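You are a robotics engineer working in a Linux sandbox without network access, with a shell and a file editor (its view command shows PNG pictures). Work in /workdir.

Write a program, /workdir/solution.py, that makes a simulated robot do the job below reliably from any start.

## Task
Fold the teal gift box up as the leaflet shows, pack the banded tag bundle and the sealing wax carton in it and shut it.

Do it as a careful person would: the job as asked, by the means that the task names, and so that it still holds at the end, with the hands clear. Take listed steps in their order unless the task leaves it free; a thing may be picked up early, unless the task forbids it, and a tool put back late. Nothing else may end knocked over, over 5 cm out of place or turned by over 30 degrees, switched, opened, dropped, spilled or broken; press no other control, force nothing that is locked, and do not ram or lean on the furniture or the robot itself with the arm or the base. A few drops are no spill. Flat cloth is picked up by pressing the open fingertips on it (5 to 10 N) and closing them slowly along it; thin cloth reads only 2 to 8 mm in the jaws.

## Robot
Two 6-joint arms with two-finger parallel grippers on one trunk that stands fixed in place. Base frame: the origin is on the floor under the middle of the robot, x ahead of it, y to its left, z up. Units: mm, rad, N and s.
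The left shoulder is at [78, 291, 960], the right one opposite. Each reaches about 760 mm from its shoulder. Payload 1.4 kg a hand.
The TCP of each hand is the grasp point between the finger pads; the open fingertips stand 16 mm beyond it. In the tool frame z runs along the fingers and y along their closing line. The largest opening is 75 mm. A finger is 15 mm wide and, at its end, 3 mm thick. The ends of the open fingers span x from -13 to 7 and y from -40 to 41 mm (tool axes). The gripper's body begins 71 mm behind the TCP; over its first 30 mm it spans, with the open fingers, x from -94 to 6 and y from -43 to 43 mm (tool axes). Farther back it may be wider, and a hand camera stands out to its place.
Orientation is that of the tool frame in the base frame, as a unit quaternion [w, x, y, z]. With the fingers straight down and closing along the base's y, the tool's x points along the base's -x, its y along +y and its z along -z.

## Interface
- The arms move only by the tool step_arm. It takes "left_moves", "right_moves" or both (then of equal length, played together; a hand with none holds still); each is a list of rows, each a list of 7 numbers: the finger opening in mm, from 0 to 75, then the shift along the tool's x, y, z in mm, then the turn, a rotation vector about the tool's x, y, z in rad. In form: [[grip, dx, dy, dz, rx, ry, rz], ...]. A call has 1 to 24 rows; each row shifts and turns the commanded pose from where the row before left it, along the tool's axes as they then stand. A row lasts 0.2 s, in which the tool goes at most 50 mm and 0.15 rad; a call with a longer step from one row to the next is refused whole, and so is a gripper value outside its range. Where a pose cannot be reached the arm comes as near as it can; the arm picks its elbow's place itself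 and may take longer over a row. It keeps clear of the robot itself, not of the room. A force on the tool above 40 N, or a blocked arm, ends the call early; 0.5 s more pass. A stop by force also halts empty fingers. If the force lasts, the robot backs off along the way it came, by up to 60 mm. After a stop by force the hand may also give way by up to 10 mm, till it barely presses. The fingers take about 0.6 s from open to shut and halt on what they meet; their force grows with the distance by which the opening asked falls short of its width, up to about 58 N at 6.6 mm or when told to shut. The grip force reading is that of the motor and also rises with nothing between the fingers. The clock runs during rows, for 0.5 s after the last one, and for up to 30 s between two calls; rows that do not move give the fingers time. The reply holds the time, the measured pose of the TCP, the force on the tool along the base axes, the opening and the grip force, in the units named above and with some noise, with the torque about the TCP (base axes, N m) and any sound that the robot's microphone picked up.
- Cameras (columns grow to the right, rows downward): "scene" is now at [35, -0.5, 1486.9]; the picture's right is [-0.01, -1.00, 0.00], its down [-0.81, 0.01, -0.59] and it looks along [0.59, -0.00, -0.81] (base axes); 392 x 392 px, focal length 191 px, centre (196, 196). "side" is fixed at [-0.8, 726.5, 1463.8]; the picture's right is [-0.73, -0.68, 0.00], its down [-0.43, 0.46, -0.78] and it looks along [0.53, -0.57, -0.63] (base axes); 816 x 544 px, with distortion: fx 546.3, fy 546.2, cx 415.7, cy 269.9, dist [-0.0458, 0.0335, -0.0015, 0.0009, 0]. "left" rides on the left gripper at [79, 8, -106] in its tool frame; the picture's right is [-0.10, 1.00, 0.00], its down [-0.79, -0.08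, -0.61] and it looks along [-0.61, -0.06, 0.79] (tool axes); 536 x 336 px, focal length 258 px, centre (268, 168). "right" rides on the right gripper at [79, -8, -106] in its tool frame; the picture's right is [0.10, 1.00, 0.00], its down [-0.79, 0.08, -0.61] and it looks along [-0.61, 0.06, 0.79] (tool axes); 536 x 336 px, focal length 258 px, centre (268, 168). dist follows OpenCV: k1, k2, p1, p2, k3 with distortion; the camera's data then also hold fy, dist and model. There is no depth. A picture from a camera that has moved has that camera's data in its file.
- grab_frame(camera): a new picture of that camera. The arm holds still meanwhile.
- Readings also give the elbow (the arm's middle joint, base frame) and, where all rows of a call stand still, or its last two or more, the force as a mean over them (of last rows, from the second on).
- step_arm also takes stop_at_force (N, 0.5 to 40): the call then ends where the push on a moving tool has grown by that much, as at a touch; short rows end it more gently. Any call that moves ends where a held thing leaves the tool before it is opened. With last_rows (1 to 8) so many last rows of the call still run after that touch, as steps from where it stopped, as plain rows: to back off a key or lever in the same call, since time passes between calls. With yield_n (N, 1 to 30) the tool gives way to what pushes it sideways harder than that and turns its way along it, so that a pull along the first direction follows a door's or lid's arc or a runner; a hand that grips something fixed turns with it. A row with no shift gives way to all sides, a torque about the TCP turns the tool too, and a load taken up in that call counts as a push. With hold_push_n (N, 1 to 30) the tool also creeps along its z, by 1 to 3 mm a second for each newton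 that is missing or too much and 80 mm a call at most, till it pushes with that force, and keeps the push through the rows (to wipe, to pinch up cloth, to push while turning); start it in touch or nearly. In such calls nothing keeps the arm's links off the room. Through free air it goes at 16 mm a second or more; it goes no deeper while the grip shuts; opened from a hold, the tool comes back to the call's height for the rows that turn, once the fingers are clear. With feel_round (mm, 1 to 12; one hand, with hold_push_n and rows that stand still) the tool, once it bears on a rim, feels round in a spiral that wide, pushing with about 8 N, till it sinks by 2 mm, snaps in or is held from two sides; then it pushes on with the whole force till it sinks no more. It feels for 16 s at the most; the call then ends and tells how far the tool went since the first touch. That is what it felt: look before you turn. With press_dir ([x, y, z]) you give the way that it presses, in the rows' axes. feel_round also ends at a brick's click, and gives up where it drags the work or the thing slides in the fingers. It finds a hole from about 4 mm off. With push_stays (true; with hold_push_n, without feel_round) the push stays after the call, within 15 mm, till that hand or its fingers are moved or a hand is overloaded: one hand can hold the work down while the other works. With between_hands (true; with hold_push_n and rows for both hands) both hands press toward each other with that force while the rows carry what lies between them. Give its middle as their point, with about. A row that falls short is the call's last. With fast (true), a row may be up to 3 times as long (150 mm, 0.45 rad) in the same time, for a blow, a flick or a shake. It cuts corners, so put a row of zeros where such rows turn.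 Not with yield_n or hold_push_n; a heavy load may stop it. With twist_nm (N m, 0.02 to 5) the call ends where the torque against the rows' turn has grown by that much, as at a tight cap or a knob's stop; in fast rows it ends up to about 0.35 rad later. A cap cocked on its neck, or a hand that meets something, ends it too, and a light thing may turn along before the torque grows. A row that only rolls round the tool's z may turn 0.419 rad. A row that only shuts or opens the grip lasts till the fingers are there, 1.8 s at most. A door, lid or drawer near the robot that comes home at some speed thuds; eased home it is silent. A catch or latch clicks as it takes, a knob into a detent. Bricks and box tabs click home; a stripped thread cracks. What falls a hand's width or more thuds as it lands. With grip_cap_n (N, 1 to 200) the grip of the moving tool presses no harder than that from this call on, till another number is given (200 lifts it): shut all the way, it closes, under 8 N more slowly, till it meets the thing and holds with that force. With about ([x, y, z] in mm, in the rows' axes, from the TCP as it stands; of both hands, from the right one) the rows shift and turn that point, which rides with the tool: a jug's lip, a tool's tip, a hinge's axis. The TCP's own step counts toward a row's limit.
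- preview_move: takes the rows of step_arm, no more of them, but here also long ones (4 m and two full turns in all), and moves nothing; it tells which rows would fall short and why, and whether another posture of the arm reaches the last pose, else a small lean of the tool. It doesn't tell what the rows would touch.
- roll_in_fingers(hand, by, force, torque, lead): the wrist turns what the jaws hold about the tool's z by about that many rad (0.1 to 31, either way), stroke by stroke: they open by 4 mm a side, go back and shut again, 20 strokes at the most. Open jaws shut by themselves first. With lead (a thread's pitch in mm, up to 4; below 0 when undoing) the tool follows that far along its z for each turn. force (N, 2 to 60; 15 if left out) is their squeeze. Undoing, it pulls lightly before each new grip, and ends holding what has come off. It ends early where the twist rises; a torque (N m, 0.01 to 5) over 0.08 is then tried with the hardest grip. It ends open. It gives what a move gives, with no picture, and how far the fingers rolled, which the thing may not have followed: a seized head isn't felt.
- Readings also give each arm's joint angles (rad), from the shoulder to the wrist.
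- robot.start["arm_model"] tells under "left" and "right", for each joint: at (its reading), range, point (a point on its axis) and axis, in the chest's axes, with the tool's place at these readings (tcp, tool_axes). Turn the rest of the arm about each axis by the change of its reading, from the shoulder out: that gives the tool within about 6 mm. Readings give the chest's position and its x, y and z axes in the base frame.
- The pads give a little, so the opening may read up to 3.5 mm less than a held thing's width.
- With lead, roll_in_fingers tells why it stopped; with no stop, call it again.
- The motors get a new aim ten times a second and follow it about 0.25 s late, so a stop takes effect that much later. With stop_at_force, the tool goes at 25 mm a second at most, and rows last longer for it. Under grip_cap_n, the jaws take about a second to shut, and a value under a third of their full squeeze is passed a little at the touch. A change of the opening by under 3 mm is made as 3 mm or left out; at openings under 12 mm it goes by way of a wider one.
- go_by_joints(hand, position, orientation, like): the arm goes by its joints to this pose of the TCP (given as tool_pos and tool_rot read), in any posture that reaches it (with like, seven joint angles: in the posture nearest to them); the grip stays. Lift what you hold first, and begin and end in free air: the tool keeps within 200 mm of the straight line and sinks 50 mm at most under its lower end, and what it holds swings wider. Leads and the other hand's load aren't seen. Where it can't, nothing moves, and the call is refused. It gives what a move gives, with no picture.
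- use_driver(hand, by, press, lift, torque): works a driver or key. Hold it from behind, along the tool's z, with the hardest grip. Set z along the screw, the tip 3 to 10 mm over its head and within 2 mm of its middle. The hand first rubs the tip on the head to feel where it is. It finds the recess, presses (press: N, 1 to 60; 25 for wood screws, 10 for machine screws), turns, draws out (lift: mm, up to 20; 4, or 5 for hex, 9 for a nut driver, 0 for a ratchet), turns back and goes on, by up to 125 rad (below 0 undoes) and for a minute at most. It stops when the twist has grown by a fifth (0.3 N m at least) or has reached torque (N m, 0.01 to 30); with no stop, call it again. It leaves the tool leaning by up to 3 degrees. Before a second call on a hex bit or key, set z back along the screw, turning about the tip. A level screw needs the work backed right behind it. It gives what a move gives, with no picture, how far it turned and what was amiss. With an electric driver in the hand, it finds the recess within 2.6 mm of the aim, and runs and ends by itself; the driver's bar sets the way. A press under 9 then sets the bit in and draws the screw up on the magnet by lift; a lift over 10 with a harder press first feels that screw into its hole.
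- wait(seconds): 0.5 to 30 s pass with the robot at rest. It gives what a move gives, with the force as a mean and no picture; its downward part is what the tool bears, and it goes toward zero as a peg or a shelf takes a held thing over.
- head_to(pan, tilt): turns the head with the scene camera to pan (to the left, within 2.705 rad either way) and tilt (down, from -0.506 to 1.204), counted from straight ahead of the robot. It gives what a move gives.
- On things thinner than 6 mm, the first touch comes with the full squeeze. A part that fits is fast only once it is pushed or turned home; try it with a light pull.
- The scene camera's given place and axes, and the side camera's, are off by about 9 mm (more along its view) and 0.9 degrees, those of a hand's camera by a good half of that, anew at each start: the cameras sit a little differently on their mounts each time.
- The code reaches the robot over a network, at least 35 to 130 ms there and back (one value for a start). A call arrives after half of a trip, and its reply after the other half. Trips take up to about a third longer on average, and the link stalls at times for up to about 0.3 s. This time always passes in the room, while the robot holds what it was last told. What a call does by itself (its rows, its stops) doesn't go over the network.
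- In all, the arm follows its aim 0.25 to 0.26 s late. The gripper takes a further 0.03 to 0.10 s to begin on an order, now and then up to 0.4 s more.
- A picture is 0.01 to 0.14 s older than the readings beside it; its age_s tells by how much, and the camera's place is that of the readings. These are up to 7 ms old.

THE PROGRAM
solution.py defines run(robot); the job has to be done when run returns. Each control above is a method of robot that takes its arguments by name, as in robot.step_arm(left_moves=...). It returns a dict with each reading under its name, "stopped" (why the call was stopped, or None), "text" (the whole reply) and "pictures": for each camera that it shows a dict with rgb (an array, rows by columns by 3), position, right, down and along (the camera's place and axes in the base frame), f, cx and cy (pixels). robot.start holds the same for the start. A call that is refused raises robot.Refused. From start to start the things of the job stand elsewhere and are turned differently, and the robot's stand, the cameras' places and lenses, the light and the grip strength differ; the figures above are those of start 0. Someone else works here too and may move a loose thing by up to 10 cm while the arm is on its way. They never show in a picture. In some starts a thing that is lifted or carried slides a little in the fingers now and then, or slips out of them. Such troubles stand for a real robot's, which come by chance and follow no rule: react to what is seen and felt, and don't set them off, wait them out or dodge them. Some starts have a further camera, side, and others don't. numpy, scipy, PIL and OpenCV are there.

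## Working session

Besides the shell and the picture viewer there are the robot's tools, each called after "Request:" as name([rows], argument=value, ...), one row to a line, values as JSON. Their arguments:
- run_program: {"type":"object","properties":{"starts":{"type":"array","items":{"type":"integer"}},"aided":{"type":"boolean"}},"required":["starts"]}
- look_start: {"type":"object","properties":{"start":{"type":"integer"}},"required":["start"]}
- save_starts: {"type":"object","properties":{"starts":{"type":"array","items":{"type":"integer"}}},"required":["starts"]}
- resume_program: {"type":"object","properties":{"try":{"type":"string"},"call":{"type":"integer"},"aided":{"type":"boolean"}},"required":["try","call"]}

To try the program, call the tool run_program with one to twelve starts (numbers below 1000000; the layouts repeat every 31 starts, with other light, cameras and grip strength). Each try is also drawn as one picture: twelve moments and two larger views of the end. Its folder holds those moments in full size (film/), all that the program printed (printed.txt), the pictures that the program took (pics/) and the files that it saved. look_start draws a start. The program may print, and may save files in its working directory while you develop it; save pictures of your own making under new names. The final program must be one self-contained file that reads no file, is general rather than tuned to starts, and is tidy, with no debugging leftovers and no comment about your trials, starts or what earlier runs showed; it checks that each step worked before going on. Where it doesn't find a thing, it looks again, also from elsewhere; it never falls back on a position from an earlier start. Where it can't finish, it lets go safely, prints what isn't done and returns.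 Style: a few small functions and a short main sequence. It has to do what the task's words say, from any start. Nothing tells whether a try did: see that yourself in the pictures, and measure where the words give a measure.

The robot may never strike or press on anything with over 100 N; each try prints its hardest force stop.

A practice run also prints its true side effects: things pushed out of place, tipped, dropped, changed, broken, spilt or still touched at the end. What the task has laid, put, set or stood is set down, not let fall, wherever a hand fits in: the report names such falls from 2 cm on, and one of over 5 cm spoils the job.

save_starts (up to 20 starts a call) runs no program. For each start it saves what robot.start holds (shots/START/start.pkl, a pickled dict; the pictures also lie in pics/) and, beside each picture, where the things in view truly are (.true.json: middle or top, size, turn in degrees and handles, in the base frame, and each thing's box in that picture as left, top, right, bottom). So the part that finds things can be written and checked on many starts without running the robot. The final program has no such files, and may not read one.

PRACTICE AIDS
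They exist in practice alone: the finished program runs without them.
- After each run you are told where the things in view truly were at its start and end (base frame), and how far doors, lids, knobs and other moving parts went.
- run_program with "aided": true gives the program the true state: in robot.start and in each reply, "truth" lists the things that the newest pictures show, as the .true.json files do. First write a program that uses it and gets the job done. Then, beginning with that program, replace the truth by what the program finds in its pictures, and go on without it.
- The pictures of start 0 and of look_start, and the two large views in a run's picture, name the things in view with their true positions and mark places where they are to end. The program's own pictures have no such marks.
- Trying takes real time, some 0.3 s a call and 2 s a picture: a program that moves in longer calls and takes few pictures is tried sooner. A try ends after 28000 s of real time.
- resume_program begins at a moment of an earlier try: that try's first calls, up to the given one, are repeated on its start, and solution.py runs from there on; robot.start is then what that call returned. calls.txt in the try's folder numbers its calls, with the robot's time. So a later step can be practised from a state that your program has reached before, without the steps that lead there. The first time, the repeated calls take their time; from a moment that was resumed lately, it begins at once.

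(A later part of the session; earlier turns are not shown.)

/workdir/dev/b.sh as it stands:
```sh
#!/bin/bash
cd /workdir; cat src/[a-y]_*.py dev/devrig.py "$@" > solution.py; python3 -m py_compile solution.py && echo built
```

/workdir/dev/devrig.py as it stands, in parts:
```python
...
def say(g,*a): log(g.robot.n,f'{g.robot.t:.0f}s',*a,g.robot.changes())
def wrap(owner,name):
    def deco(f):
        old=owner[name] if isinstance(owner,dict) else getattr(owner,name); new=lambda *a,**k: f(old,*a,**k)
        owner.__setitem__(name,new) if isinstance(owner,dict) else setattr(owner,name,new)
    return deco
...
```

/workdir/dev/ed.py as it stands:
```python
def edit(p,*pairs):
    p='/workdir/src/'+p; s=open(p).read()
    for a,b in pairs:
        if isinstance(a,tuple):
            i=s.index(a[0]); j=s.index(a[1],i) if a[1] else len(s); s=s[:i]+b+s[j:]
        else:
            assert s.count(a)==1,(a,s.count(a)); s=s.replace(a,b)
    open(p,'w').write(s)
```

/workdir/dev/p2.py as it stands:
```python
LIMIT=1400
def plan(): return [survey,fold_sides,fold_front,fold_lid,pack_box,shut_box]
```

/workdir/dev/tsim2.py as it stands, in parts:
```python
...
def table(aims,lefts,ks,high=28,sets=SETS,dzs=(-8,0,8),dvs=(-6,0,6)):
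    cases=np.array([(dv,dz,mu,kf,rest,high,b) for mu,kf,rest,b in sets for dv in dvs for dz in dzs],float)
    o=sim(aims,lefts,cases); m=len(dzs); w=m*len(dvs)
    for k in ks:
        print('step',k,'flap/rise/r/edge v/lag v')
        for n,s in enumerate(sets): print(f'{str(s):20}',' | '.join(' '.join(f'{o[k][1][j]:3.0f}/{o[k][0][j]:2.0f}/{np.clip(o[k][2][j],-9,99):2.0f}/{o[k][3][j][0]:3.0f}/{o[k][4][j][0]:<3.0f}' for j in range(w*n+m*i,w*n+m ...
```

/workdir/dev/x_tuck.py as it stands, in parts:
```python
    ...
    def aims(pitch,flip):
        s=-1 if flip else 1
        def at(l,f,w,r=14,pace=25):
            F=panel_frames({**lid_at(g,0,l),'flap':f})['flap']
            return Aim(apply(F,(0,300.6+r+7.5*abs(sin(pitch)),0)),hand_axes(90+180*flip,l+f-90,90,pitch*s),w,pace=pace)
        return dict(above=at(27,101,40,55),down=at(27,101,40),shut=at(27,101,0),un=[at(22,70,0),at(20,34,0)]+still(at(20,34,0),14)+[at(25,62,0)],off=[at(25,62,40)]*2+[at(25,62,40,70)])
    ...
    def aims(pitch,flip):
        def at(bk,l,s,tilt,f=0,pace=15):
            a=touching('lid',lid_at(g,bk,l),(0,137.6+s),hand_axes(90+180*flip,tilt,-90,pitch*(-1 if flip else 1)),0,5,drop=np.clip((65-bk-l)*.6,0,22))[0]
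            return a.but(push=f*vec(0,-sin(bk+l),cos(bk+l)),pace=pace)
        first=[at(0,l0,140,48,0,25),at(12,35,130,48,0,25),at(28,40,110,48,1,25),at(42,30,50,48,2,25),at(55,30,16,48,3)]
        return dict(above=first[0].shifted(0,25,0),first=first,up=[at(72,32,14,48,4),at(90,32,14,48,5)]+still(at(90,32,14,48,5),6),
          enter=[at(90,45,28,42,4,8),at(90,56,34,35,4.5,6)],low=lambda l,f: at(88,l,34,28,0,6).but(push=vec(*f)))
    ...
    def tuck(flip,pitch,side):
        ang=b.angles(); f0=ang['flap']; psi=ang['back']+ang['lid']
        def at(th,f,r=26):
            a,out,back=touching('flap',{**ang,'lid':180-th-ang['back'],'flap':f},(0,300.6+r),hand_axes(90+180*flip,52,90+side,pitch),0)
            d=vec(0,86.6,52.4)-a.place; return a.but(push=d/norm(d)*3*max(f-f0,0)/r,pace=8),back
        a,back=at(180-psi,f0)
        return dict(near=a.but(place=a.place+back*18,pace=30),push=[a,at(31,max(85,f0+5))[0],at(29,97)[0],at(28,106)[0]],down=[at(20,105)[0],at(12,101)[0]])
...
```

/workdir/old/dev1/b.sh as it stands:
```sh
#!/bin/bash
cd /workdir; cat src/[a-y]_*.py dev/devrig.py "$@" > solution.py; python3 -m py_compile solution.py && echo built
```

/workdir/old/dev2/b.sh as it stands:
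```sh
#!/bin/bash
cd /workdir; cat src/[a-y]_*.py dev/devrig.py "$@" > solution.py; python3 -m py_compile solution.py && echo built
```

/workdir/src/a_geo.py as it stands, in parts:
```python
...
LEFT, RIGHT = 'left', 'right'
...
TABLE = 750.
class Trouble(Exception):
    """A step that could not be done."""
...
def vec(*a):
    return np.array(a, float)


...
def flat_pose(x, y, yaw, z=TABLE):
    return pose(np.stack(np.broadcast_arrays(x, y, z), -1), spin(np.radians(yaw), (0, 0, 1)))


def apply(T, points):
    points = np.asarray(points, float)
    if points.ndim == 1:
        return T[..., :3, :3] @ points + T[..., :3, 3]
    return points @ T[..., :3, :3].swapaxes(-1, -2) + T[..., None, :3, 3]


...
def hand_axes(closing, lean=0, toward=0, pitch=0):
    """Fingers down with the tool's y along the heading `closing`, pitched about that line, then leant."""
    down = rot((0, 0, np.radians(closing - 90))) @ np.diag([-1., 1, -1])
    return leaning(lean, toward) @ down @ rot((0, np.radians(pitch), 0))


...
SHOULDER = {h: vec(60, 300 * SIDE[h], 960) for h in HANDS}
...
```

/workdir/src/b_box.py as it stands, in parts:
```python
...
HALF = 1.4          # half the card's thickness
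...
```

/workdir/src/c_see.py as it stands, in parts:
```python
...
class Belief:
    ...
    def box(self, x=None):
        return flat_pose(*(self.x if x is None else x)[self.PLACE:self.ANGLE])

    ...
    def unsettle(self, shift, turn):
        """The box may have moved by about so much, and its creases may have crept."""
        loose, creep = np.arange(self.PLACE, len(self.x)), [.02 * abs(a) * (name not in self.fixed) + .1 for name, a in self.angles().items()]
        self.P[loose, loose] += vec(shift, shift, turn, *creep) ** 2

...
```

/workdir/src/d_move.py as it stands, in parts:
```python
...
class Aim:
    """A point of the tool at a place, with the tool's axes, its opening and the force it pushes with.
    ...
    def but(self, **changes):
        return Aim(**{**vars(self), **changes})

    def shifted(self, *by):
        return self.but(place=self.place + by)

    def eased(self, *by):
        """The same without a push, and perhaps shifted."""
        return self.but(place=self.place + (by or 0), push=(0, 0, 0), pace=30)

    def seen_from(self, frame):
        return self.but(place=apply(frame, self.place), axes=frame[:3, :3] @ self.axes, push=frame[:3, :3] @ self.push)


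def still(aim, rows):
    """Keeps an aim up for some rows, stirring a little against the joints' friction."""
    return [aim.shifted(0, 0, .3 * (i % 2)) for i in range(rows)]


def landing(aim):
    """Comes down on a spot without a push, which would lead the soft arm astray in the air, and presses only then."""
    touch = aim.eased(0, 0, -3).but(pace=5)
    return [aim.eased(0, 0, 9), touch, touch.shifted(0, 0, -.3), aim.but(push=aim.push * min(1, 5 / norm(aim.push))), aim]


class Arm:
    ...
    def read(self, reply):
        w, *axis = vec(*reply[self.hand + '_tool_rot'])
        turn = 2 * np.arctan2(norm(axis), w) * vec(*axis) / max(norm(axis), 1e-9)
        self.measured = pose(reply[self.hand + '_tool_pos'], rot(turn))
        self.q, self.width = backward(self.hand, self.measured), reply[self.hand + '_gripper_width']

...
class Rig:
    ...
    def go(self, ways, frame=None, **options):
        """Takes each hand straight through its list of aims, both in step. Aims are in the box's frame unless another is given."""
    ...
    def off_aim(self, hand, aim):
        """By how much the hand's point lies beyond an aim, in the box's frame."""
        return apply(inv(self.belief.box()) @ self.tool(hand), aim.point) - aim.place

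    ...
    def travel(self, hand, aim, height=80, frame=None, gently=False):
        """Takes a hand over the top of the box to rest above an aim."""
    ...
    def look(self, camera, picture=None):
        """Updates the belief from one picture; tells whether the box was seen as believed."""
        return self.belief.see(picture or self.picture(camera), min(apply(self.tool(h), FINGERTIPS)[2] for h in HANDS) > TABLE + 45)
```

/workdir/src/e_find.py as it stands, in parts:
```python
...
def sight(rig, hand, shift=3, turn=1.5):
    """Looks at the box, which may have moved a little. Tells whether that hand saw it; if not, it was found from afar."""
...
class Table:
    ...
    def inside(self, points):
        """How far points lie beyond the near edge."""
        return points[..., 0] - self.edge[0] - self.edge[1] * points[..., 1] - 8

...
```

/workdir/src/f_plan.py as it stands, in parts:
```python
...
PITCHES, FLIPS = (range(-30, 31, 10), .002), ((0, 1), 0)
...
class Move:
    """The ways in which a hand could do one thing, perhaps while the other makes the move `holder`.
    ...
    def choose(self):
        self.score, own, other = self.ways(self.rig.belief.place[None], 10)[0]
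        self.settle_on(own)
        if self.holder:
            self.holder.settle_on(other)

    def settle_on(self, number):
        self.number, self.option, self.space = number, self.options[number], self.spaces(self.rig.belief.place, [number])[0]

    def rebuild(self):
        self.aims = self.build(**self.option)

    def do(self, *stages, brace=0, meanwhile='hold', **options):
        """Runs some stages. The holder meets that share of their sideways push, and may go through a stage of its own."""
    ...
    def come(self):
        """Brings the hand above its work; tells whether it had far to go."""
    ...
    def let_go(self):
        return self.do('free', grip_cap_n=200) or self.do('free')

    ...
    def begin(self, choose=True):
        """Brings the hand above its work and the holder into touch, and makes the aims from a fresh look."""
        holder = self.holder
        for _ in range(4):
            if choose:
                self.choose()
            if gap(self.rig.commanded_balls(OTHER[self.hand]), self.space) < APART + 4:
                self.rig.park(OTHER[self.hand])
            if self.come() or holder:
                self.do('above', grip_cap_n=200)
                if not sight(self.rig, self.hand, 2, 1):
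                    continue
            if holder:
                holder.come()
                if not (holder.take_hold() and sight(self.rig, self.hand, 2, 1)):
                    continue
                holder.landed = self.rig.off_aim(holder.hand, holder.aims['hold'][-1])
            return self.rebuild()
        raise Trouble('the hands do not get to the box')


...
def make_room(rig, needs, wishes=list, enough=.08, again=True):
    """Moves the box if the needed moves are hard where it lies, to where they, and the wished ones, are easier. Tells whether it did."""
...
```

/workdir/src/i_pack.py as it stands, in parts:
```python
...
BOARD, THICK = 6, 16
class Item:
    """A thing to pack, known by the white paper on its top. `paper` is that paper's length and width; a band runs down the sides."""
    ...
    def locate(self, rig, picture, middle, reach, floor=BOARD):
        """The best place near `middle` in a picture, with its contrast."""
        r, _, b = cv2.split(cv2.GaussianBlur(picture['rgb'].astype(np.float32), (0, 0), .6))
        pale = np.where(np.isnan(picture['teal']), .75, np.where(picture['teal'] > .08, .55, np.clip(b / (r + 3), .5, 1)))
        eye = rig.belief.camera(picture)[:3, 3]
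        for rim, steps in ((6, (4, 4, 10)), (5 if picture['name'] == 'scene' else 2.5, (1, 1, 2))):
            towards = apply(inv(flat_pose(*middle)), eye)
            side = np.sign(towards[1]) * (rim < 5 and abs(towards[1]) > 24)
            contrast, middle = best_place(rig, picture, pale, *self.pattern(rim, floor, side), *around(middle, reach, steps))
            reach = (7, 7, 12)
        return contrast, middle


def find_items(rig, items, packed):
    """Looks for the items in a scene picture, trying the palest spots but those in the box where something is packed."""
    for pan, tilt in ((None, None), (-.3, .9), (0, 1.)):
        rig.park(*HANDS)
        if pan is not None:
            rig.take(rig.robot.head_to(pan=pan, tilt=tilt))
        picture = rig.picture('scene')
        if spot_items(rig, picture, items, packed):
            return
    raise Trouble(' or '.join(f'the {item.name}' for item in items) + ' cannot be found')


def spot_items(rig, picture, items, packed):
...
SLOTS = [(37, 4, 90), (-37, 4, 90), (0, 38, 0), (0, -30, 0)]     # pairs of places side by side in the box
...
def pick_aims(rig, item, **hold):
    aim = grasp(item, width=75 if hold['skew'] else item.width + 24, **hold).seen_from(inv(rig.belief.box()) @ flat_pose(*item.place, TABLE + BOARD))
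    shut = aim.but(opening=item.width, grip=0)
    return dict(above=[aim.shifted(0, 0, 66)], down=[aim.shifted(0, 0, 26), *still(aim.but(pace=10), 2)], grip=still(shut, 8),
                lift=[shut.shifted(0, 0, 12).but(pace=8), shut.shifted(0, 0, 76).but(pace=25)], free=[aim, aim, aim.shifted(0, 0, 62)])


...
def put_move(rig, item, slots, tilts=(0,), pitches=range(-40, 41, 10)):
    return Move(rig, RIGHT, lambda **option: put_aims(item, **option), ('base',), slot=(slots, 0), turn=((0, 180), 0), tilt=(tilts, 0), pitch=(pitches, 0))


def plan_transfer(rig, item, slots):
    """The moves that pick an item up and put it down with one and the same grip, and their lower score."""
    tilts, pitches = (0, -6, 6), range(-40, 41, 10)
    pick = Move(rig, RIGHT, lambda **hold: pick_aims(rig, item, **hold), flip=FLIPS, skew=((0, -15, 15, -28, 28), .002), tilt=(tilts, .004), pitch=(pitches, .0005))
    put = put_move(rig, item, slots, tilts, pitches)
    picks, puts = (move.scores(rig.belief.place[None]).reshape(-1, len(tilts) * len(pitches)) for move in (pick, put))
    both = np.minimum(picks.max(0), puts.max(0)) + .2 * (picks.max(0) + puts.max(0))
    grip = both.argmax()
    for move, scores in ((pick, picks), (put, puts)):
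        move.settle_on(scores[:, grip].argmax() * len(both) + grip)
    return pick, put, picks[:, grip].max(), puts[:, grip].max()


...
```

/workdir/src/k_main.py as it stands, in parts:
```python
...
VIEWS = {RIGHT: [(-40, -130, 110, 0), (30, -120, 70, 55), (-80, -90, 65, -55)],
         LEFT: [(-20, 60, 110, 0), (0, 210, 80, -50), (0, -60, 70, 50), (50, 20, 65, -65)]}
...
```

```bash
cd /workdir; cat > /tmp/e2.py <<'EOF'
exec(open('/workdir/dev/ed.py').read())
edit('i_pack.py',
("""        return contrast, middle


def find_items""", """        return contrast, middle

    def refine(self, rig, picture):
        \"\"\"Corrects the item's place from a hand's picture; tells whether it is still about there.\"\"\"
        contrast, place = self.locate(rig, picture, self.place, (24, 24, 30))
        if contrast > .1:
            self.place = place
        return contrast > .1

    def outward(self):
        \"\"\"The level way from the right shoulder to the item.\"\"\"
        return np.r_[self.place[:2] - SHOULDER[RIGHT][:2], 0]


def find_items"""),
(("def plan_transfer", None), '''def draw_aims(rig, item, lean, roll):
    far, to_box = norm(item.outward()), inv(rig.belief.box())
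    out = item.outward() / far
    heading = np.degrees(np.arctan2(out[1], out[0]))
    aim = Aim(vec(*item.place[:2], TABLE + BOARD + THICK + 3) - 6 * out, hand_axes(heading + 90 + roll, lean, heading), 0, push=(0, 0, -4))
    end = aim.shifted(*-np.clip(far - 520, 60, 130) * out).but(push=aim.push - 2 * out, pace=12)
    stages = dict(above=[aim.eased(*(0, 0, 50) - 50 * out)], down=landing(aim), draw=[end], free=[end.eased(0, 0, 1), end.eased(0, 0, 55)])
    return {stage: [one.seen_from(to_box) for one in aims] for stage, aims in stages.items()}


def draw_nearer(rig, item):
    """Draws an item that is too far off toward the arm, under a lightly pressing fingertip. Tells whether that was in reach."""
    move = Move(rig, RIGHT, lambda **option: draw_aims(rig, item, **option), lean=(range(20, 61, 5), .0005), roll=((-90, -60, 0, 60, 90), 0))
    move.choose()
    if move.score < -.3 or norm(item.outward()) < 450 or rig.table.inside(item.place) < 130:
        return False
    move.come()
    move.do('above')
    item.refine(rig, rig.picture(RIGHT))
    move.rebuild()
    move.do('down', 'draw', 'free')
    return True


def plan_transfer(rig, item, slots, wishes):
    """The moves that pick an item up and put it down with one and the same grip; None if the item or the box was moved to that end."""
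    tilts, pitches, here = (0, -6, 6), range(-40, 41, 10), rig.belief.place[None]
    pick = Move(rig, RIGHT, lambda **hold: pick_aims(rig, item, **hold), flip=FLIPS, skew=((0, -15, 15, -28, 28), .002), tilt=(tilts, .004), pitch=(pitches, .0005))
    picks = pick.scores(here).reshape(-1, len(tilts) * len(pitches))
    if picks.max() < -.04 and draw_nearer(rig, item):
        return None
    put = put_move(rig, item, slots, tilts, pitches)
    put.costs += np.resize(np.maximum(min(picks.max(), .02) - picks.max(0), 0), len(put.costs))
    if make_room(rig, [put], wishes, 0):
        return None
    puts = put.scores(here).reshape(-1, picks.shape[1])
    grip = (np.minimum(picks.max(0), puts.max(0)) + .2 * (picks.max(0) + puts.max(0))).argmax()
    if picks[:, grip].max() < -.04 and draw_nearer(rig, item):
        return None
    for move, scores in ((pick, picks), (put, puts)):
        move.settle_on(scores[:, grip].argmax() * picks.shape[1] + grip)
    return pick, put


def holds(rig, item):
    return -7 < rig.arms[RIGHT].width - item.width < 6


def pick_up(rig, item, pick, others):
    """Looks closely at the item and takes it; tells whether it is in the hand."""
    pick.come()
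    pick.do('above', grip_cap_n=200)
    picture = rig.picture(RIGHT)
    if not item.refine(rig, picture):
        return False
    for other in others:        # a finger is to come down in the middle of a narrow gap
        other.refine(rig, picture)
        frame = flat_pose(*item.place)
        along, aside, _ = apply(inv(frame), (*other.place[:2], TABLE))
        between = abs(aside) - (item.width + other.width) / 2
        item.place[:2] -= frame[:2, 1] * np.sign(aside) * np.clip(14 - between / 2, 0, 10) * (abs(along) < 62)
    pick.rebuild()
    pick.do('above', 'down')
    if rig.off_aim(RIGHT, pick.aims['down'][-1])[2] < 7 and pick.do('grip', grip_cap_n=11) and holds(rig, item):
        return pick.do('lift') and holds(rig, item)
    pick.let_go()
    return False


def carry_in(rig, item, put):
    """Takes the held item down to its place in the box; tells whether it got there."""
    put.rebuild()
    rig.travel(RIGHT, put.aims['above'][0], 78, gently=True)
    if not holds(rig, item):
        return False
    rig.belief.unsettle(3, 1.5)
    if not rig.look(RIGHT):
        rig.belief.unsettle(40, 12)
        rig.look('scene')
    put.do('above', 'down')
    off = rig.off_aim(RIGHT, put.aims['down'][-1])
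    return off[2] < 22 and norm(off[:2]) < 15


def transfer(rig, item, pick, put, others):
    """Tells whether the item is seen lying in the box. If it doesn't get there, it is laid back."""
    if pick_up(rig, item, pick, others) and carry_in(rig, item, put):
        put.let_go()
        sight(rig, RIGHT)
        u, v, heading = SLOTS[put.option['slot']]
        middle = (*apply(rig.belief.box(), (u, v, 0))[:2], heading + rig.belief.place[2])
        return any(item.locate(rig, rig.picture(camera), middle, (24, 24, 30), 2 * HALF)[0] > .08 for camera in (RIGHT, 'scene'))
    if rig.arms[RIGHT].opening == 0 and rig.arms[RIGHT].width > 25:
        pick.rebuild()
        rig.travel(RIGHT, pick.aims['lift'][-1], gently=True)
        rig.go({RIGHT: still(pick.aims['grip'][0].but(pace=12), 2)})
        pick.let_go()
    return False


def pack(rig, wishes):
    items, packed = [Item('sealing wax carton', 42, (88, 35), False), Item('banded tag bundle', 48, (36, 48), True)], []
    make_room(rig, [put_move(rig, items[0], (slot,), pitches=(-20, 0, 20)) for slot in (0, 1)], wishes, .03)
    for _ in range(12):
        find_items(rig, items, packed)
        item, *others = sorted(items, key=lambda one: norm(one.outward()))
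        spot = apply(inv(rig.belief.box()), (*item.place[:2], TABLE))
        if abs(spot).max() > 68:
            slots = [max(range(len(SLOTS)), key=lambda slot: norm(SLOTS[slot][:2] - packed[0][:2]))] if packed else range(len(SLOTS))
            moves = plan_transfer(rig, item, slots, wishes)
            if not (moves and transfer(rig, item, *moves, others)):
                continue
            spot = vec(*SLOTS[moves[1].option['slot']][:2], 0)
        items.remove(item)
        packed.append(spot)
        if not items:
            return
    raise Trouble(' and '.join(f'the {item.name}' for item in items) + ' could not be put in')
'''))
EOF
python3 /tmp/e2.py; cat src/j_shut.py; cat src/h_front.py
```

```text
# ---------------------------------------------------------------- the lid

def lid_frames(rig, back, lid, **others):
    return panel_frames({**rig.belief.angles(), 'back': back, 'lid': lid, **others})


def slope(rig):
    """How far the lid is from lying flat on the box."""
    return 180 - rig.belief.angles()['back'] - rig.belief.angles()['lid']


def lift_move(rig):
    """The jaws take the flap and swing the lid up, and with it the back wall, whose crease is the softer; a side wall is held down."""
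    def build(pitch, flip):
        at, angles = across((0, 0), 90, 0, pitch, flip), rig.belief.angles()

        def on_flap(back, width, radius=14, grip=None):
            lid = angles['lid'] + max(back - angles['back'], 0) / 6
            _, v, z = apply(lid_frames(rig, back, lid)['flap'], (0, 300.6 + radius, 0))
            return at(v, z, min(back + lid + angles['flap'] - 90, 25), width, pace=30, grip=grip)
        rest, swing = angles['back'], [on_flap(back, 3, grip=0) for back in (12, 26, 40, 56) if back > angles['back'] + 5]
        return dict(above=[on_flap(rest, 36, 75)], down=[on_flap(rest, 36)], grip=still(on_flap(rest, 3, grip=0), 5), swing=swing + still(swing[-1], 11),
                    free=[on_flap(40, 3, grip=0), on_flap(20, 3, grip=0), on_flap(20, 40), on_flap(20, 40), on_flap(20, 40, 75)])
    return Move(rig, LEFT, build, ('flap', 'lid'), {'swing': {'back': 56, 'lid': 9}, 'free': {'back': 20}},
                pinch_move(rig, RIGHT, 12, ((20, 0, -20, 40), .0002)), pitch=PITCHES, flip=FLIPS)


def lift_lid(rig):
    """Creases the back wall, so that the lid stands far enough off the table for a finger to get under it."""
    for _ in range(4):
        if 180 - slope(rig) > 8:
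            return
        make_room(rig, [lift_move(rig)], lambda: lid_moves(rig), 0)
        move = lift_move(rig)
        move.begin()
        move.do('above', 'down', grip_cap_n=200)
        move.do('grip', grip_cap_n=25)
        if rig.arms[LEFT].width < 8.5:
            move.do('swing', 'free', brace=.01) or move.let_go()
        else:
            rig.go({LEFT: move.aims['down'] * 2 + move.aims['above']})
        move.holder.let_go()
        rig.belief.expect('back', 17, 8)
        rig.belief.loosen(('lid', 'flap'), 4)
        sight(rig, LEFT, 5, 2.5)
    raise Trouble("the back wall's crease does not stay folded")


def sweep_move(rig):
    """A finger slips under the lid and pushes it up till the back wall stands. Then the jaws open:
    the upper finger folds the lid over till the lower one meets the back wall."""
    def build(pitch, flip):
        at, (back, lid) = across((0, 86.6), -90, 0, pitch, flip), (rig.belief.angles()[name] for name in ('back', 'lid'))

        def under(back, lid, reach, force):
            aim, _ = touching(lid_frames(rig, back, lid), 'lid', (0, 137.6 + reach), at(0, 0, 48, 0).axes, drop=np.clip((65 - back - lid) * .6, 0, 22))
            return aim.but(push=force * vec(0, -sin(back + lid), cos(back + lid)), pace=20)
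        if back + lid < 70:
            first = under(max(back, 8), lid, 140, 0)
            stages = dict(above=[first.eased(0, 40, 25)], near=[first.eased(0, 25, 0), first], swing=[
                under(rise, lid + rise / 11, reach, force) for rise, reach, force in ((28, 135, 0), (48, 110, .5), (68, 75, 1.5), (90, 46, 3)) if rise > back + 5])
            stages['swing'] += stroke(at, (2, 97, 48, 0, 3, 0), *[(-44, 42, 50, 72, 3, 1)] * 3)
        else:
            x = -51 * cos(back) - 50 * cos(back + lid) - 62
            stages = dict(above=[at(x - 30, 80, 50, 72, -1)], near=[at(x, 42, 50, 72, -1)], swing=stroke(at, (x, 42, 50, 72, 0, 0), (x / 2, 42, 50, 72, 2, 1)))
        force, bear = 11 if lid < 20 else 4, np.interp(lid, (33, 52), (3.5, 1.5))
        fold = stroke(at, (-40, 42, 50, 72, 3, 1), (-30, 44, 50, 72, force, force / 2), (-1.4, 44, 50, 72, .7 * force + 2, bear + .5),
                      (-1.4, 43, 44, 64, 6, bear + .5), (-1.4, 42, 35, 54, 4, bear + .5))
        return dict(stages, fold=fold + still(fold[-1], 12), hold=[at(-1.4, 42, 35, 54, -1, (.5, -bear))],
                    down=stroke(at, (-1.4, 42, 35, 54, 0, bear), (-1.4, 42, 24, 48, 0, bear + 2.5)), home=[at(42.8, 54.7, 16, 46, 1, (.5, -20))],
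                    free=[at(-6, 46, 20, 50, -1), at(-30, 60, 35, 60, -1), at(-110, 60, 45, 60, -1), at(-130, 90, 45, 60, -1)])
    folds = {'swing': {'back': 90, 'lid': 10}, **{stage: {'back': 90, 'lid': lid} for stage, lid in (('fold', 66), ('hold', 66), ('down', 80), ('home', 90), ('free', 90))}}
    return Move(rig, LEFT, build, ('back', 'lid', 'flap'), folds, backstop(rig), pitch=(range(-45, 46, 15), .002), flip=FLIPS)


def backstop(rig):
    """Two open fingertips stand against the front wall."""
    def build(flip, lean, toward):
        aim, _ = touching(panel_frames(rig.belief.angles()), 'front', (0, -126), hand_axes(180 * flip, lean, 90 + toward), 66)
        return dict(above=[aim.eased(0, -16, 50)], down=[aim.eased(0, -14, 0)], hold=[aim.shifted(0, -1, 0).but(pace=8)],
                    free=[aim.eased(0, -22, 4), aim.eased(0, -50, 70)])
    return Move(rig, RIGHT, build, FRONT, flip=FLIPS, lean=((45, 52), 0), toward=((0, -15, 15, -30, 30), .003))


def tuck_move(rig, below=11, start=None):
    """The flank of a shut finger, its tip `below` the flap's edge, bends the flap in till it hangs upright and leads it to the inside of the
    front wall. The other hand presses the lid down, so that the edge slides off into the box. Then the finger presses the lid home."""
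    def build(flip, pitch):
        at, rest, high = across((0, 0), 90, 0, pitch, flip), rig.belief.angles()['flap'], start or np.clip(slope(rig), 18, 40)

        def on_edge(rise, flap, force, tilt=24, floor=61):
            _, v, z = apply(lid_frames(rig, 89, 91 - rise, flap=flap)['flap'], (0, 343, 0))
            hinge = vec(86.6 - v, 52.4 - z)
            return at(v - 4.4 + below * sin(tilt - 10), max(z - below, floor), tilt, 0, push=hinge / norm(hinge) * force, pace=8)
        first, home = on_edge(high, rest, 0, 8), at(-55, 55, 30, 0, push=(0, -9), pace=8)
        bend = [on_edge(high, rest + t * (90 + high - rest), 1.2 + 4.8 * t, 8 + 16 * t) for t in (.25, .5, .75, 1)]
        *down, low = [on_edge(rise, 90 + rise, 6, floor=36) for rise in np.linspace(high, 14, 4)[1:]]
        return dict(above=[on_edge(high, rest, 0, 42).eased(0, -37, 23 + below)], bend=[first.eased(0, -16, 0), first, *bend, *still(bend[-1], 3)],
                    down=down + still(low, 2),
                    over=[*still(low, 6), low.but(push=low.push / 2).shifted(0, 0, 6), low.eased(0, -6, 17).but(pace=8), low.eased(0, -16, 52)],
                    home=[home.eased(0, 0, 40), *landing(home), *still(home, 8)], free=[home.eased(), home.eased(0, -60, 75)])
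    folds = {stage: {'back': 89, 'lid': lid} for stage, lid in (('above', 66), ('bend', 66), ('down', 80), ('over', 85), ('home', 90), ('free', 90))}
    return Move(rig, RIGHT, build, ('lid', 'flap', *FRONT), folds, flip=FLIPS, pitch=(range(-40, 41, 10), .002))


def lid_moves(rig):
    return [sweep_move(rig), tuck_move(rig, start=27)]


def lower_lid(rig, sweep):
    """Swings the lid over till it stands a little open under the left finger; tells whether it got there."""
    sweep.begin()
    done = all(sweep.do(*stages, brace=.7, grip_cap_n=200) and sweep.lag(stages[-1]) < 18 for stages in (('above', 'near', 'swing'), ('fold', 'hold')))
    if not done:
        sweep.let_go()
    sweep.holder.let_go()
    rig.belief.expect('back', *(89, 3) if done else (45, 15))
    rig.belief.expect('lid', *(66, 9) if done else (20, 20))
    return done


def tuck_in(rig, sweep, below):
    """Has the left hand hold the lid at the right slope, then tucks the flap in; tells whether the finger kept it."""
    tuck = tuck_move(rig, below)
    tuck.choose()
    tuck.come()
    for _ in range(4):
        tuck.rebuild()
        tuck.do('above')
        rig.belief.unsettle(4, 2)
        if not (rig.look(RIGHT) or rig.look('scene')) or 22 < slope(rig) < 35:
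            break
        change = np.clip(slope(rig) - 28, -8, 8)
        for stage in ('hold', 'down'):
            sweep.aims[stage] = [aim.shifted(0, 0, -change) for aim in sweep.aims[stage]]
        sweep.do('hold', 'hold', 'hold')
        rig.belief.expect('lid', rig.belief.angles()['lid'] + change / 2, 6)
    tuck.rebuild()
    tuck.holder, sweep.landed = sweep, rig.off_aim(LEFT, sweep.aims['hold'][-1])
    kept = all(tuck.do(*stages, brace=.6, meanwhile=meanwhile) and tuck.lag(stages[-1]) < 28
               for stages, meanwhile in ((('above', 'bend'), 'hold'), (('down',), 'down')))
    if kept:
        tuck.do('over', 'home', brace=.6, meanwhile='home')
        tuck.let_go()
    else:
        rig.go({RIGHT: [tuck.aims['bend'][-1].eased(0, -10, 70)]})
    sweep.let_go()
    return kept


def shut(rig):
    for below in (11, 15, 8, 18, 11):
        lift_lid(rig)
        make_room(rig, lid_moves(rig), enough=.02)
        sweep = sweep_move(rig)
        if lower_lid(rig, sweep):
            kept = tuck_in(rig, sweep, below)
            rig.take(rig.robot.wait(seconds=2))
            expect_all(rig, {'near wing': 92, 'far wing': 92, 'flap': 90 if kept else 62}, 4 if kept else 8)
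            expect_all(rig, {'back': 85, 'lid': 82} if kept else {'back': 51, 'lid': 43}, 11)
        search(rig, rig.belief.place.copy(), (42, 42, 12))
        if slope(rig) < 8:
            return
        rig.belief.expect('flap', 58, 12)
        rig.look('scene')
    raise Trouble('the lid does not stay shut')


# ---------------------------------------------------------------- the front wall

FRONT = ('front', 'top', 'inner')
LOCKED = {'near': 90, 'far': 90, 'near front ear': 90, 'far front ear': 90, 'front': 90, 'top': 84, 'inner': 96}

# Strokes of two open, leaning fingers, 0.6 s a line: the lower fingertip's place (inward from the front crease, and up),
# the hand's tilt, its opening, and its push inward and down.
RAISE = [(-80, 8.5, 54, 75, 0, 0), (-52, 8, 54, 75, .5, 0), (-37, 13, 54, 75, 2, -2), (-24, 21, 52, 75, 3, -2.5), (-11, 26, 50, 75, 4, -2),
         (1, 28, 48, 75, 5, -1)]
# The roll, in legs. The wall is let out a little while the hand bears down, so that the ears sink and don't slip away.
ROLL = [[(-17, 21.5, 46, 75, .5, 0), (-5.5, 24.5, 50, 73, 5.1, -2.7), (4, 25, 49, 75, 6.3, -2.5)],
        [(4, 28, 50, 67, 5, -1.7), (-1.5, 27, 42, 57, 2.7, 1.9)],
        [(-12.5, 25, 35, 52, .3, 4.7), (-17, 22.5, 33, 48.5, 2.7, 6.2)],
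        [(-15.5, 23.5, 30, 45.5, 4.8, 6.1), (-9.5, 22.5, 13, 41.5, 5.1, 3.9)],
        [(-3, 25.5, 1, 33, 5.8, 3.5), (2, 21, 4.5, 27, 4.7, 2.7), (-1.4, 12, 10, 0, 3.6, 3.9)],
        [(-1.4, 19, 10, 0, 2.2, 5.5), (-1.4, 24, 1, 0, 1.7, 7.5), (-1.4, 17, -6, 0, .2, 7.5)]]
# Presses on the wall's top: the hand's swing, which decides where the finger comes down, and the force.
CLICKS = [(89, 26), (87, 31), (83, 31), (90, 31)]
STANDING = {'front': 90, 'top': 45, 'inner': 45}


def hoist_move(rig):
    """The jaws take the standing inner wall and hoist the front wall a little by it, while the base is held down."""
    def build(less, **option):
        at, rest = across((0, 0), 90, **option), bent(rig, 'top')

        def on_wall(front, width, force=0, radius=14, grip=None):
            lean = max(90 - rest - front, less - 10)
            half = (90 - lean - front) / 2
            _, v, z = apply(panel_frames({'front': front, 'top': half, 'inner': half})['inner'], (0, -144.3 - radius, 0))
            return at(v, z, lean, width, push=(force * sin(front), force * cos(front)), pace=14, grip=grip)
        start, swing = rig.belief.angles()['front'], [on_wall(front, 3, 4.3, grip=0) for front in (18, 55 - .7 * less)]
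        return dict(above=[on_wall(start, 40, radius=70)], down=[on_wall(start, 40).but(pace=30)], grip=still(on_wall(start, 3, grip=0), 5),
                    swing=swing + still(swing[-1], 10), free=[on_wall(20, 3, grip=0), *still(on_wall(20, 56), 2), on_wall(20, 56, radius=70).but(pace=30)])
    folds = {stage: {'front': front, 'top': 25, 'inner': 25} for stage, front in (('swing', 46), ('free', 20))}
    return Move(rig, RIGHT, build, FRONT, folds, press_move(rig, LEFT, [(0, -30), (0, -10), (0, 10)], 17),
                along=((0, -25, 25), .0005), pitch=(range(-40, 41, 10), .002), flip=FLIPS, less=((0, 10, 18), .002))


def way_out(at):
    """Aims that draw the lower finger out from under a front wall as it springs back."""
    return [at(-14, 24, 48, 75, -1, pace=20), at(-45, 26, 48, 75, -1), at(-76, 34, 52, 75, -1), at(-86, 64, 52, 75, -1)]


def raise_move(rig):
    """The lower of two leaning fingers pushes the front wall up against the ears, while the base is held down."""
    def build(**option):
        at = across((0, -86.6), 90, **option)
        swing = stroke(at, *RAISE)
        return dict(above=way_out(at)[-1:], near=[at(-90, 40, 54, 75, -1), at(*RAISE[0][:4], -1, pace=15)],
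                    swing=swing + still(swing[-1], 2), stay=still(swing[-1], 10), out=way_out(at))
    return Move(rig, RIGHT, build, FRONT, dict.fromkeys(('swing', 'stay'), STANDING), press_move(rig, LEFT, [(0, 20), (0, 42), (-40, 42), (40, 42)], 21),
                along=((0, -12, 12, -30, 30), .001), pitch=(range(-40, 41, 10), .002), flip=FLIPS)


def upright_move(rig, side, force=0):
    return pinch_move(rig, LEFT, force, ((0, 20, 40), 0), (0,), [side])


def click_aims(u, v, swing, force):
    """The inner finger keeps the foot of the rolled wall out while the jaws open and the hand swings round it;
    then the other finger presses on the top of the wall."""
    def at(swing, width, grip=None):
        return Aim((u - 5, v, 26), hand_axes(90, -6, 90, -36) @ rot((0, 0, -np.radians(swing))), width, (7, width / 2, TIP), (0, -8, 0), 20, grip)
    swung, outer = at(swing, 68), (0, -34, TIP)
    touch = swung.but(point=outer, place=(*apply(swung.tool(), outer)[:2], 55), pace=8)
    return dict(lean=still(at(0, 9, 0), 2), open=[at(0, width) for width in (15, 25, 40, 55, 68, 68)] + [at(45, 68)],
                press=[swung, swung, touch, *still(touch.but(push=(0, -8, -force)), 4)], up=[touch, *still(swung.shifted(0, 0, 8), 2)],
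                free=[swung.eased(0, 12, 4), swung.eased(0, 12, 58)])


def roll_move(rig):
    """The lower of two leaning fingers stands the front wall up, and the upper one turns the inner wall down over the ears,
    while the far side is held upright."""
    def build(along, pitch):
        at, ready = across((0, -86.6), 90, along, pitch, 0), (-38, 23.5, 47, 75, 0, 0)
        legs = {k: stroke(at, before[-1], *leg) for k, (before, leg) in enumerate(zip([[ready], *ROLL], ROLL))}
        return {'above': way_out(at)[-1:], 'near': [at(-78, 26, 50, 75, -1), at(*ready[:4], -1, pace=20)], **legs, 'out': way_out(at),
                **click_aims(-along, -79, *CLICKS[0])}
    folds = {**dict.fromkeys(('above', 'near', 'out'), {**STANDING, 'front': 45}), 0: {**LOCKED, **STANDING},
             **dict.fromkeys((1, 2, 3, 4, 5, 'lean', 'open', 'press', 'up', 'free'), LOCKED)}
    return Move(rig, RIGHT, build, ('base', *FRONT), folds, upright_move(rig, 1, 20), along=((0, -12, 12), .001), pitch=(range(-40, 21, 10), .001))


def roll_moves(rig):
    return [roll_move(rig), upright_move(rig, -1)]


def hoist_front(rig):
    """Creases the front wall so far that a finger gets under it."""
    move = hoist_move(rig)
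    make_room(rig, [move], lambda: [raise_move(rig), *roll_moves(rig)], .02)
    move.begin()
    move.do('above', 'down', grip_cap_n=200)
    move.do('grip', grip_cap_n=25)
    move.do('swing', brace=.7)
    move.let_go()
    move.holder.let_go()
    rig.belief.expect('front', 22, 8)
    expect_bent(rig, 'top', bent(rig, 'top') - 4, 8)
    sight(rig, RIGHT, 5, 2.5)


def see_front_open(rig, move, sides):
    """Takes both hands off a front wall that springs back."""
    move.do('out', grip_cap_n=200) or move.do('out')
    move.holder.let_go()
    expect_all(rig, {'near front ear': 80, 'far front ear': 80, **sides}, 5)
    rig.belief.expect('front', 47, 8)
    expect_bent(rig, 'top', 88, 9)
    sight(rig, RIGHT, 6, 3)


def raise_front(rig):
    """Stands the front wall up, so that its crease keeps it half up."""
    move = raise_move(rig)
    make_room(rig, [move], lambda: roll_moves(rig), .02)
    move.begin()
    if move.do('above', 'near', 'swing', brace=.7, grip_cap_n=200):
        lag = np.clip(-rig.off_aim(RIGHT, move.aims['swing'][-1]), (0, -5, -8), (0, 12, 4))
        move.aims['stay'] = [aim.shifted(*lag) for aim in move.aims['stay']]
        move.do('stay', brace=.7)
    see_front_open(rig, move, {'near': 75, 'far': 75})


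def set_upright(rig):
    """The near side stays nearer to upright after a pinch, as its crease has some friction."""
    move = upright_move(rig, -1)
    move.begin()
    move.take_hold() and move.let_go()
    rig.belief.expect('near', 81, 3)


def roll_over(rig, move):
    """Turns the inner wall down, steering the soft arm by where its lower fingertip has got to; tells whether the jaws have shut on both walls."""
    arm, trim, last = rig.arms[RIGHT], np.zeros(3), len(ROLL) - 1
    move.begin()
    move.do('above', 'near', grip_cap_n=32)
    planned = dict(move.aims)
    for leg in (*range(last), last, last, last):
        end = planned[leg][-1]
        move.aims[leg] = [aim.shifted(*trim) for aim in planned[leg]]
        move.do(leg, brace=.7, grip_cap_n=32 if leg < last else 200)
        off = rig.off_aim(RIGHT, end.but(point=(0, -arm.width / 2, TIP))) * (0, 1, 1)
        trim -= .62 * np.clip(off, -15, 15) * (leg < last)
        if end.place[2] + off[2] > 47 or leg == 4 and arm.width > 31 or leg == last and not 11.5 < arm.width < 22:
            break
    if 6 < arm.width < 14:
        return True
    move.aims['out'].insert(0, move.aims[leg][-1].eased().but(grip=min(arm.width + 20, 75)))
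    see_front_open(rig, move, {'far': 82, 'near': 77})
    return False


def click_home(rig, move):
    """Presses on the top of the rolled wall till its tabs click into the base; tells whether they did."""
    u, v, _ = apply(inv(rig.belief.box()) @ rig.tool(RIGHT), (0, rig.arms[RIGHT].width / 2, TIP))
    move.aims.update(click_aims(u, v, *CLICKS[0]))
    if move.do('lean', grip_cap_n=8) and move.do('open', grip_cap_n=200):
        for swing, force in CLICKS:
            if rig.heard.count('click') < 2 and move.lag('open') < 35:
                move.aims.update(click_aims(u, v, swing, force))
                move.do('press', 'up') or move.do('up', brace=.01)
    move.let_go()
    move.holder.let_go()
    if 'click' in rig.heard:
        return True
    expect_all(rig, dict.fromkeys(('near', 'far', 'near front ear', 'far front ear'), 81), 4)
    rig.belief.expect('front', 47, 8)
    expect_bent(rig, 'top', 100, 15)
    search(rig, rig.belief.place.copy(), (70, 70, 18))
    return False


def lock_front(rig):
    rig.heard = ''
    for attempt in range(12):
        if rig.belief.angles()['front'] < 17 - attempt:
            hoist_front(rig)
        elif rig.belief.angles()['front'] < 37:
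            raise_front(rig)
        else:
            make_room(rig, roll_moves(rig), enough=.04 - .01 * attempt)
            set_upright(rig)
            move = roll_move(rig)
            if roll_over(rig, move) and click_home(rig, move):
                expect_all(rig, LOCKED, 1)
                rig.belief.fixed = tuple(LOCKED)
                rig.belief.loosen(('near back ear', 'far back ear'), 9)
                return sight(rig, RIGHT, 6, 3)
    raise Trouble('the inner wall does not lock')
```

```bash
cd /workdir; cat > /tmp/e3.py <<'EOF'
exec(open('/workdir/dev/ed.py').read())
edit('f_plan.py',("                holder.landed = self.rig.off_aim(holder.hand, holder.aims['hold'][-1])\n",""))
edit('j_shut.py',("    tuck.holder, sweep.landed = sweep, rig.off_aim(LEFT, sweep.aims['hold'][-1])\n","    tuck.holder = sweep\n"))
EOF
python3 /tmp/e3.py
cat >> dev/devrig.py <<'EOF'
@wrap(Move,'take_hold')
def _(old,m):
    r=old(m); m.landed=m.rig.off_aim(m.hand,m.aims['hold'][-1]); return r
EOF
bash dev/b.sh dev/p2.py; (time python3 dev/fake.py 3) 2>&1 | tail -5; awk '/== pack/{p=1} p{print}' /tmp/fake_start3/log.txt | cut -c1-150 | head -80
```

```text
built
real 105 sim 1033

real	1m46.463s
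user	1m30.286s
sys	0m12.961s
== pack
  > pinch_move l si-1 al-35 pi0 fl1 ti0 s0.13 c0.01 pair0.00
318 653s SHIFT [431 159 7] -> [341 -41 7] 
321 657s   l above+down e[0 0 0] g40/0   
322 659s   l grip e[0 0 0] g7/0   
323 660s   l hold e[0 0 0] g7/0   
  > plan_transfer r fl1 sk0 ti0 pi0 s0.13 c0.00 pair0.00
  > put_move r sl3 tu0 ti0 pi0 s0.14 c0.00 pair0.00
330 674s   r above+down e[0 0 0] g66/0   
331 676s   r grip e[0 0 0] g45/0   
332 678s   r lift e[0 0 0] g45/0   
334 683s   r above+down e[0 0 0] g45/0   
  > plan_transfer r fl1 sk0 ti0 pi-20 s0.10 c0.01 pair0.00
  > put_move r sl2 tu0 ti0 pi-20 s0.09 c0.00 pair0.00
339 693s   r above+down e[0 0 0] g72/0   
340 695s   r grip e[0 0 0] g45/0   
341 697s   r lift e[0 0 0] g45/0   
343 701s   r above+down e[0 0 0] g45/0   
344 703s MARK pack 
== fold flap
344 703s MARK fold 
== fold far wing
344 703s MARK fold 
== fold near wing
344 703s MARK fold 
== fold far wing
344 703s MARK fold 
== fold_ears
344 703s MARK fold_ears 
  > pinch_move l si1 al35 pi-10 fl0 ti0 s0.09 c0.03 pair0.00
345 706s SHIFT [341 -41 7] -> [431 79 7] 
348 711s   l above+down e[0 0 0] g40/0   
349 713s   l grip e[0 0 0] g7/0   
350 714s   l hold e[0 0 0] g7/0   
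== shut
== lift_lid
  > lift_move l pi-10 fl0 s0.12 c0.02 pair0.10
  > pinch_move r si-1 al-20 pi-10 fl0 ti0 s0.11 c0.02 pair0.00
357 727s   r above+down e[0 0 0] g40/0   
358 728s   r grip e[0 0 0] g7/0   
359 729s   r hold e[0 0 0] g7/0   
360 731s   l above+down e[0 0 0] g36/0   
361 732s   l grip e[0 0 0] g7/0   
363 741s   l swing+free e[0 0 0] g40/0  h[0 0 0] 
364 742s MARK lift_lid 
== lower_lid
  > sweep_move l pi0 fl1 s0.14 c0.00 pair0.13
  > backstop r fl1 le45 to0 s0.13 c0.00 pair0.00
369 750s   r above+down+hold e[0 0 0] g66/0   
371 756s   l above+near+swing e[0 0 0] g72/0  h[0 0 0] 
373 762s   l fold+hold e[0 0 0] g54/0  h[0 0 0] 
374 764s MARK lower_lid 
  > tuck_move r fl0 pi0 s0.12 c0.00 pair0.12
378 773s   r above+bend e[0 0 0] g7/0   
379 775s   r down e[0 0 0] g7/0   
381 782s   r over+home e[0 0 0] g7/0   
== lift_lid
386 794s MARK lift_lid 
  > pinch_move l si1 al-35 pi0 fl0 ti0 s0.03 c0.11 pair0.00
386 794s SHIFT [401 239 25] -> [341 79 7] 
389 798s   l above+down e[0 0 0] g40/0   
390 800s   l grip e[0 0 0] g7/0   
391 801s   l hold e[0 0 0] g7/0   
== lower_lid
  > sweep_move l pi0 fl1 s0.13 c0.00 pair0.09
  > backstop r fl1 le52 to0 s0.08 c0.06 pair0.00
398 814s   r above+down+hold e[0 0 0] g66/0   
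399 816s   l above+near+swing e[0 0 0] g72/0  h[0 0 0] 
401 822s   l fold+hold e[0 0 0] g54/0  h[0 0 0] 
402 824s MARK lower_lid 
  > tuck_move r fl0 pi0 s0.13 c0.00 pair0.13
406 833s   r above+bend e[0 0 0] g7/0   
407 835s   r down e[0 0 0] g7/0   
409 842s   r over+home e[0 0 0] g7/0   
== lift_lid
414 853s MARK lift_lid 
  > pinch_move l si1 al-35 pi0 fl0 ti0 s0.03 c0.11 pair0.00
414 853s SHIFT [401 239 25] -> [341 79 7] 
417 858s   l above+down e[0 0 0] g40/0   
418 860s   l grip e[0 0 0] g7/0   
```

```bash
cd /workdir; cat > dev/p7.py <<'EOF'
LIMIT=200
del VIEWS[LEFT]
def dr(g):
    items=[Item('sealing wax carton', 42, (88, 35), False), Item('banded tag bundle', 48, (36, 48), True)]
    find_items(g,items,[]); item=max(items,key=lambda o:norm(o.outward())); say(g,'far',[round(norm(o.outward())) for o in items])
    for k in range(2):
        r=draw_nearer(g,item); find_items(g,items,[]); say(g,'DRAWN',r,[round(norm(o.outward())) for o in items])
        if norm(item.outward())<570: break
    pick = Move(g, RIGHT, lambda **hold: pick_aims(g, item, **hold), flip=FLIPS, skew=((0, -15, 15, -28, 28), .002), tilt=((0,-6,6), .004), pitch=(range(-40,41,10), .0005))
    pick.choose()
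    globals()['carry_in']=lambda *a: False
    say(g,'T',transfer(g,item,pick,None,[o for o in items if o is not item]))
def plan(): return [survey,dr]
EOF
bash dev/b.sh dev/p7.py
```

```text
built
```

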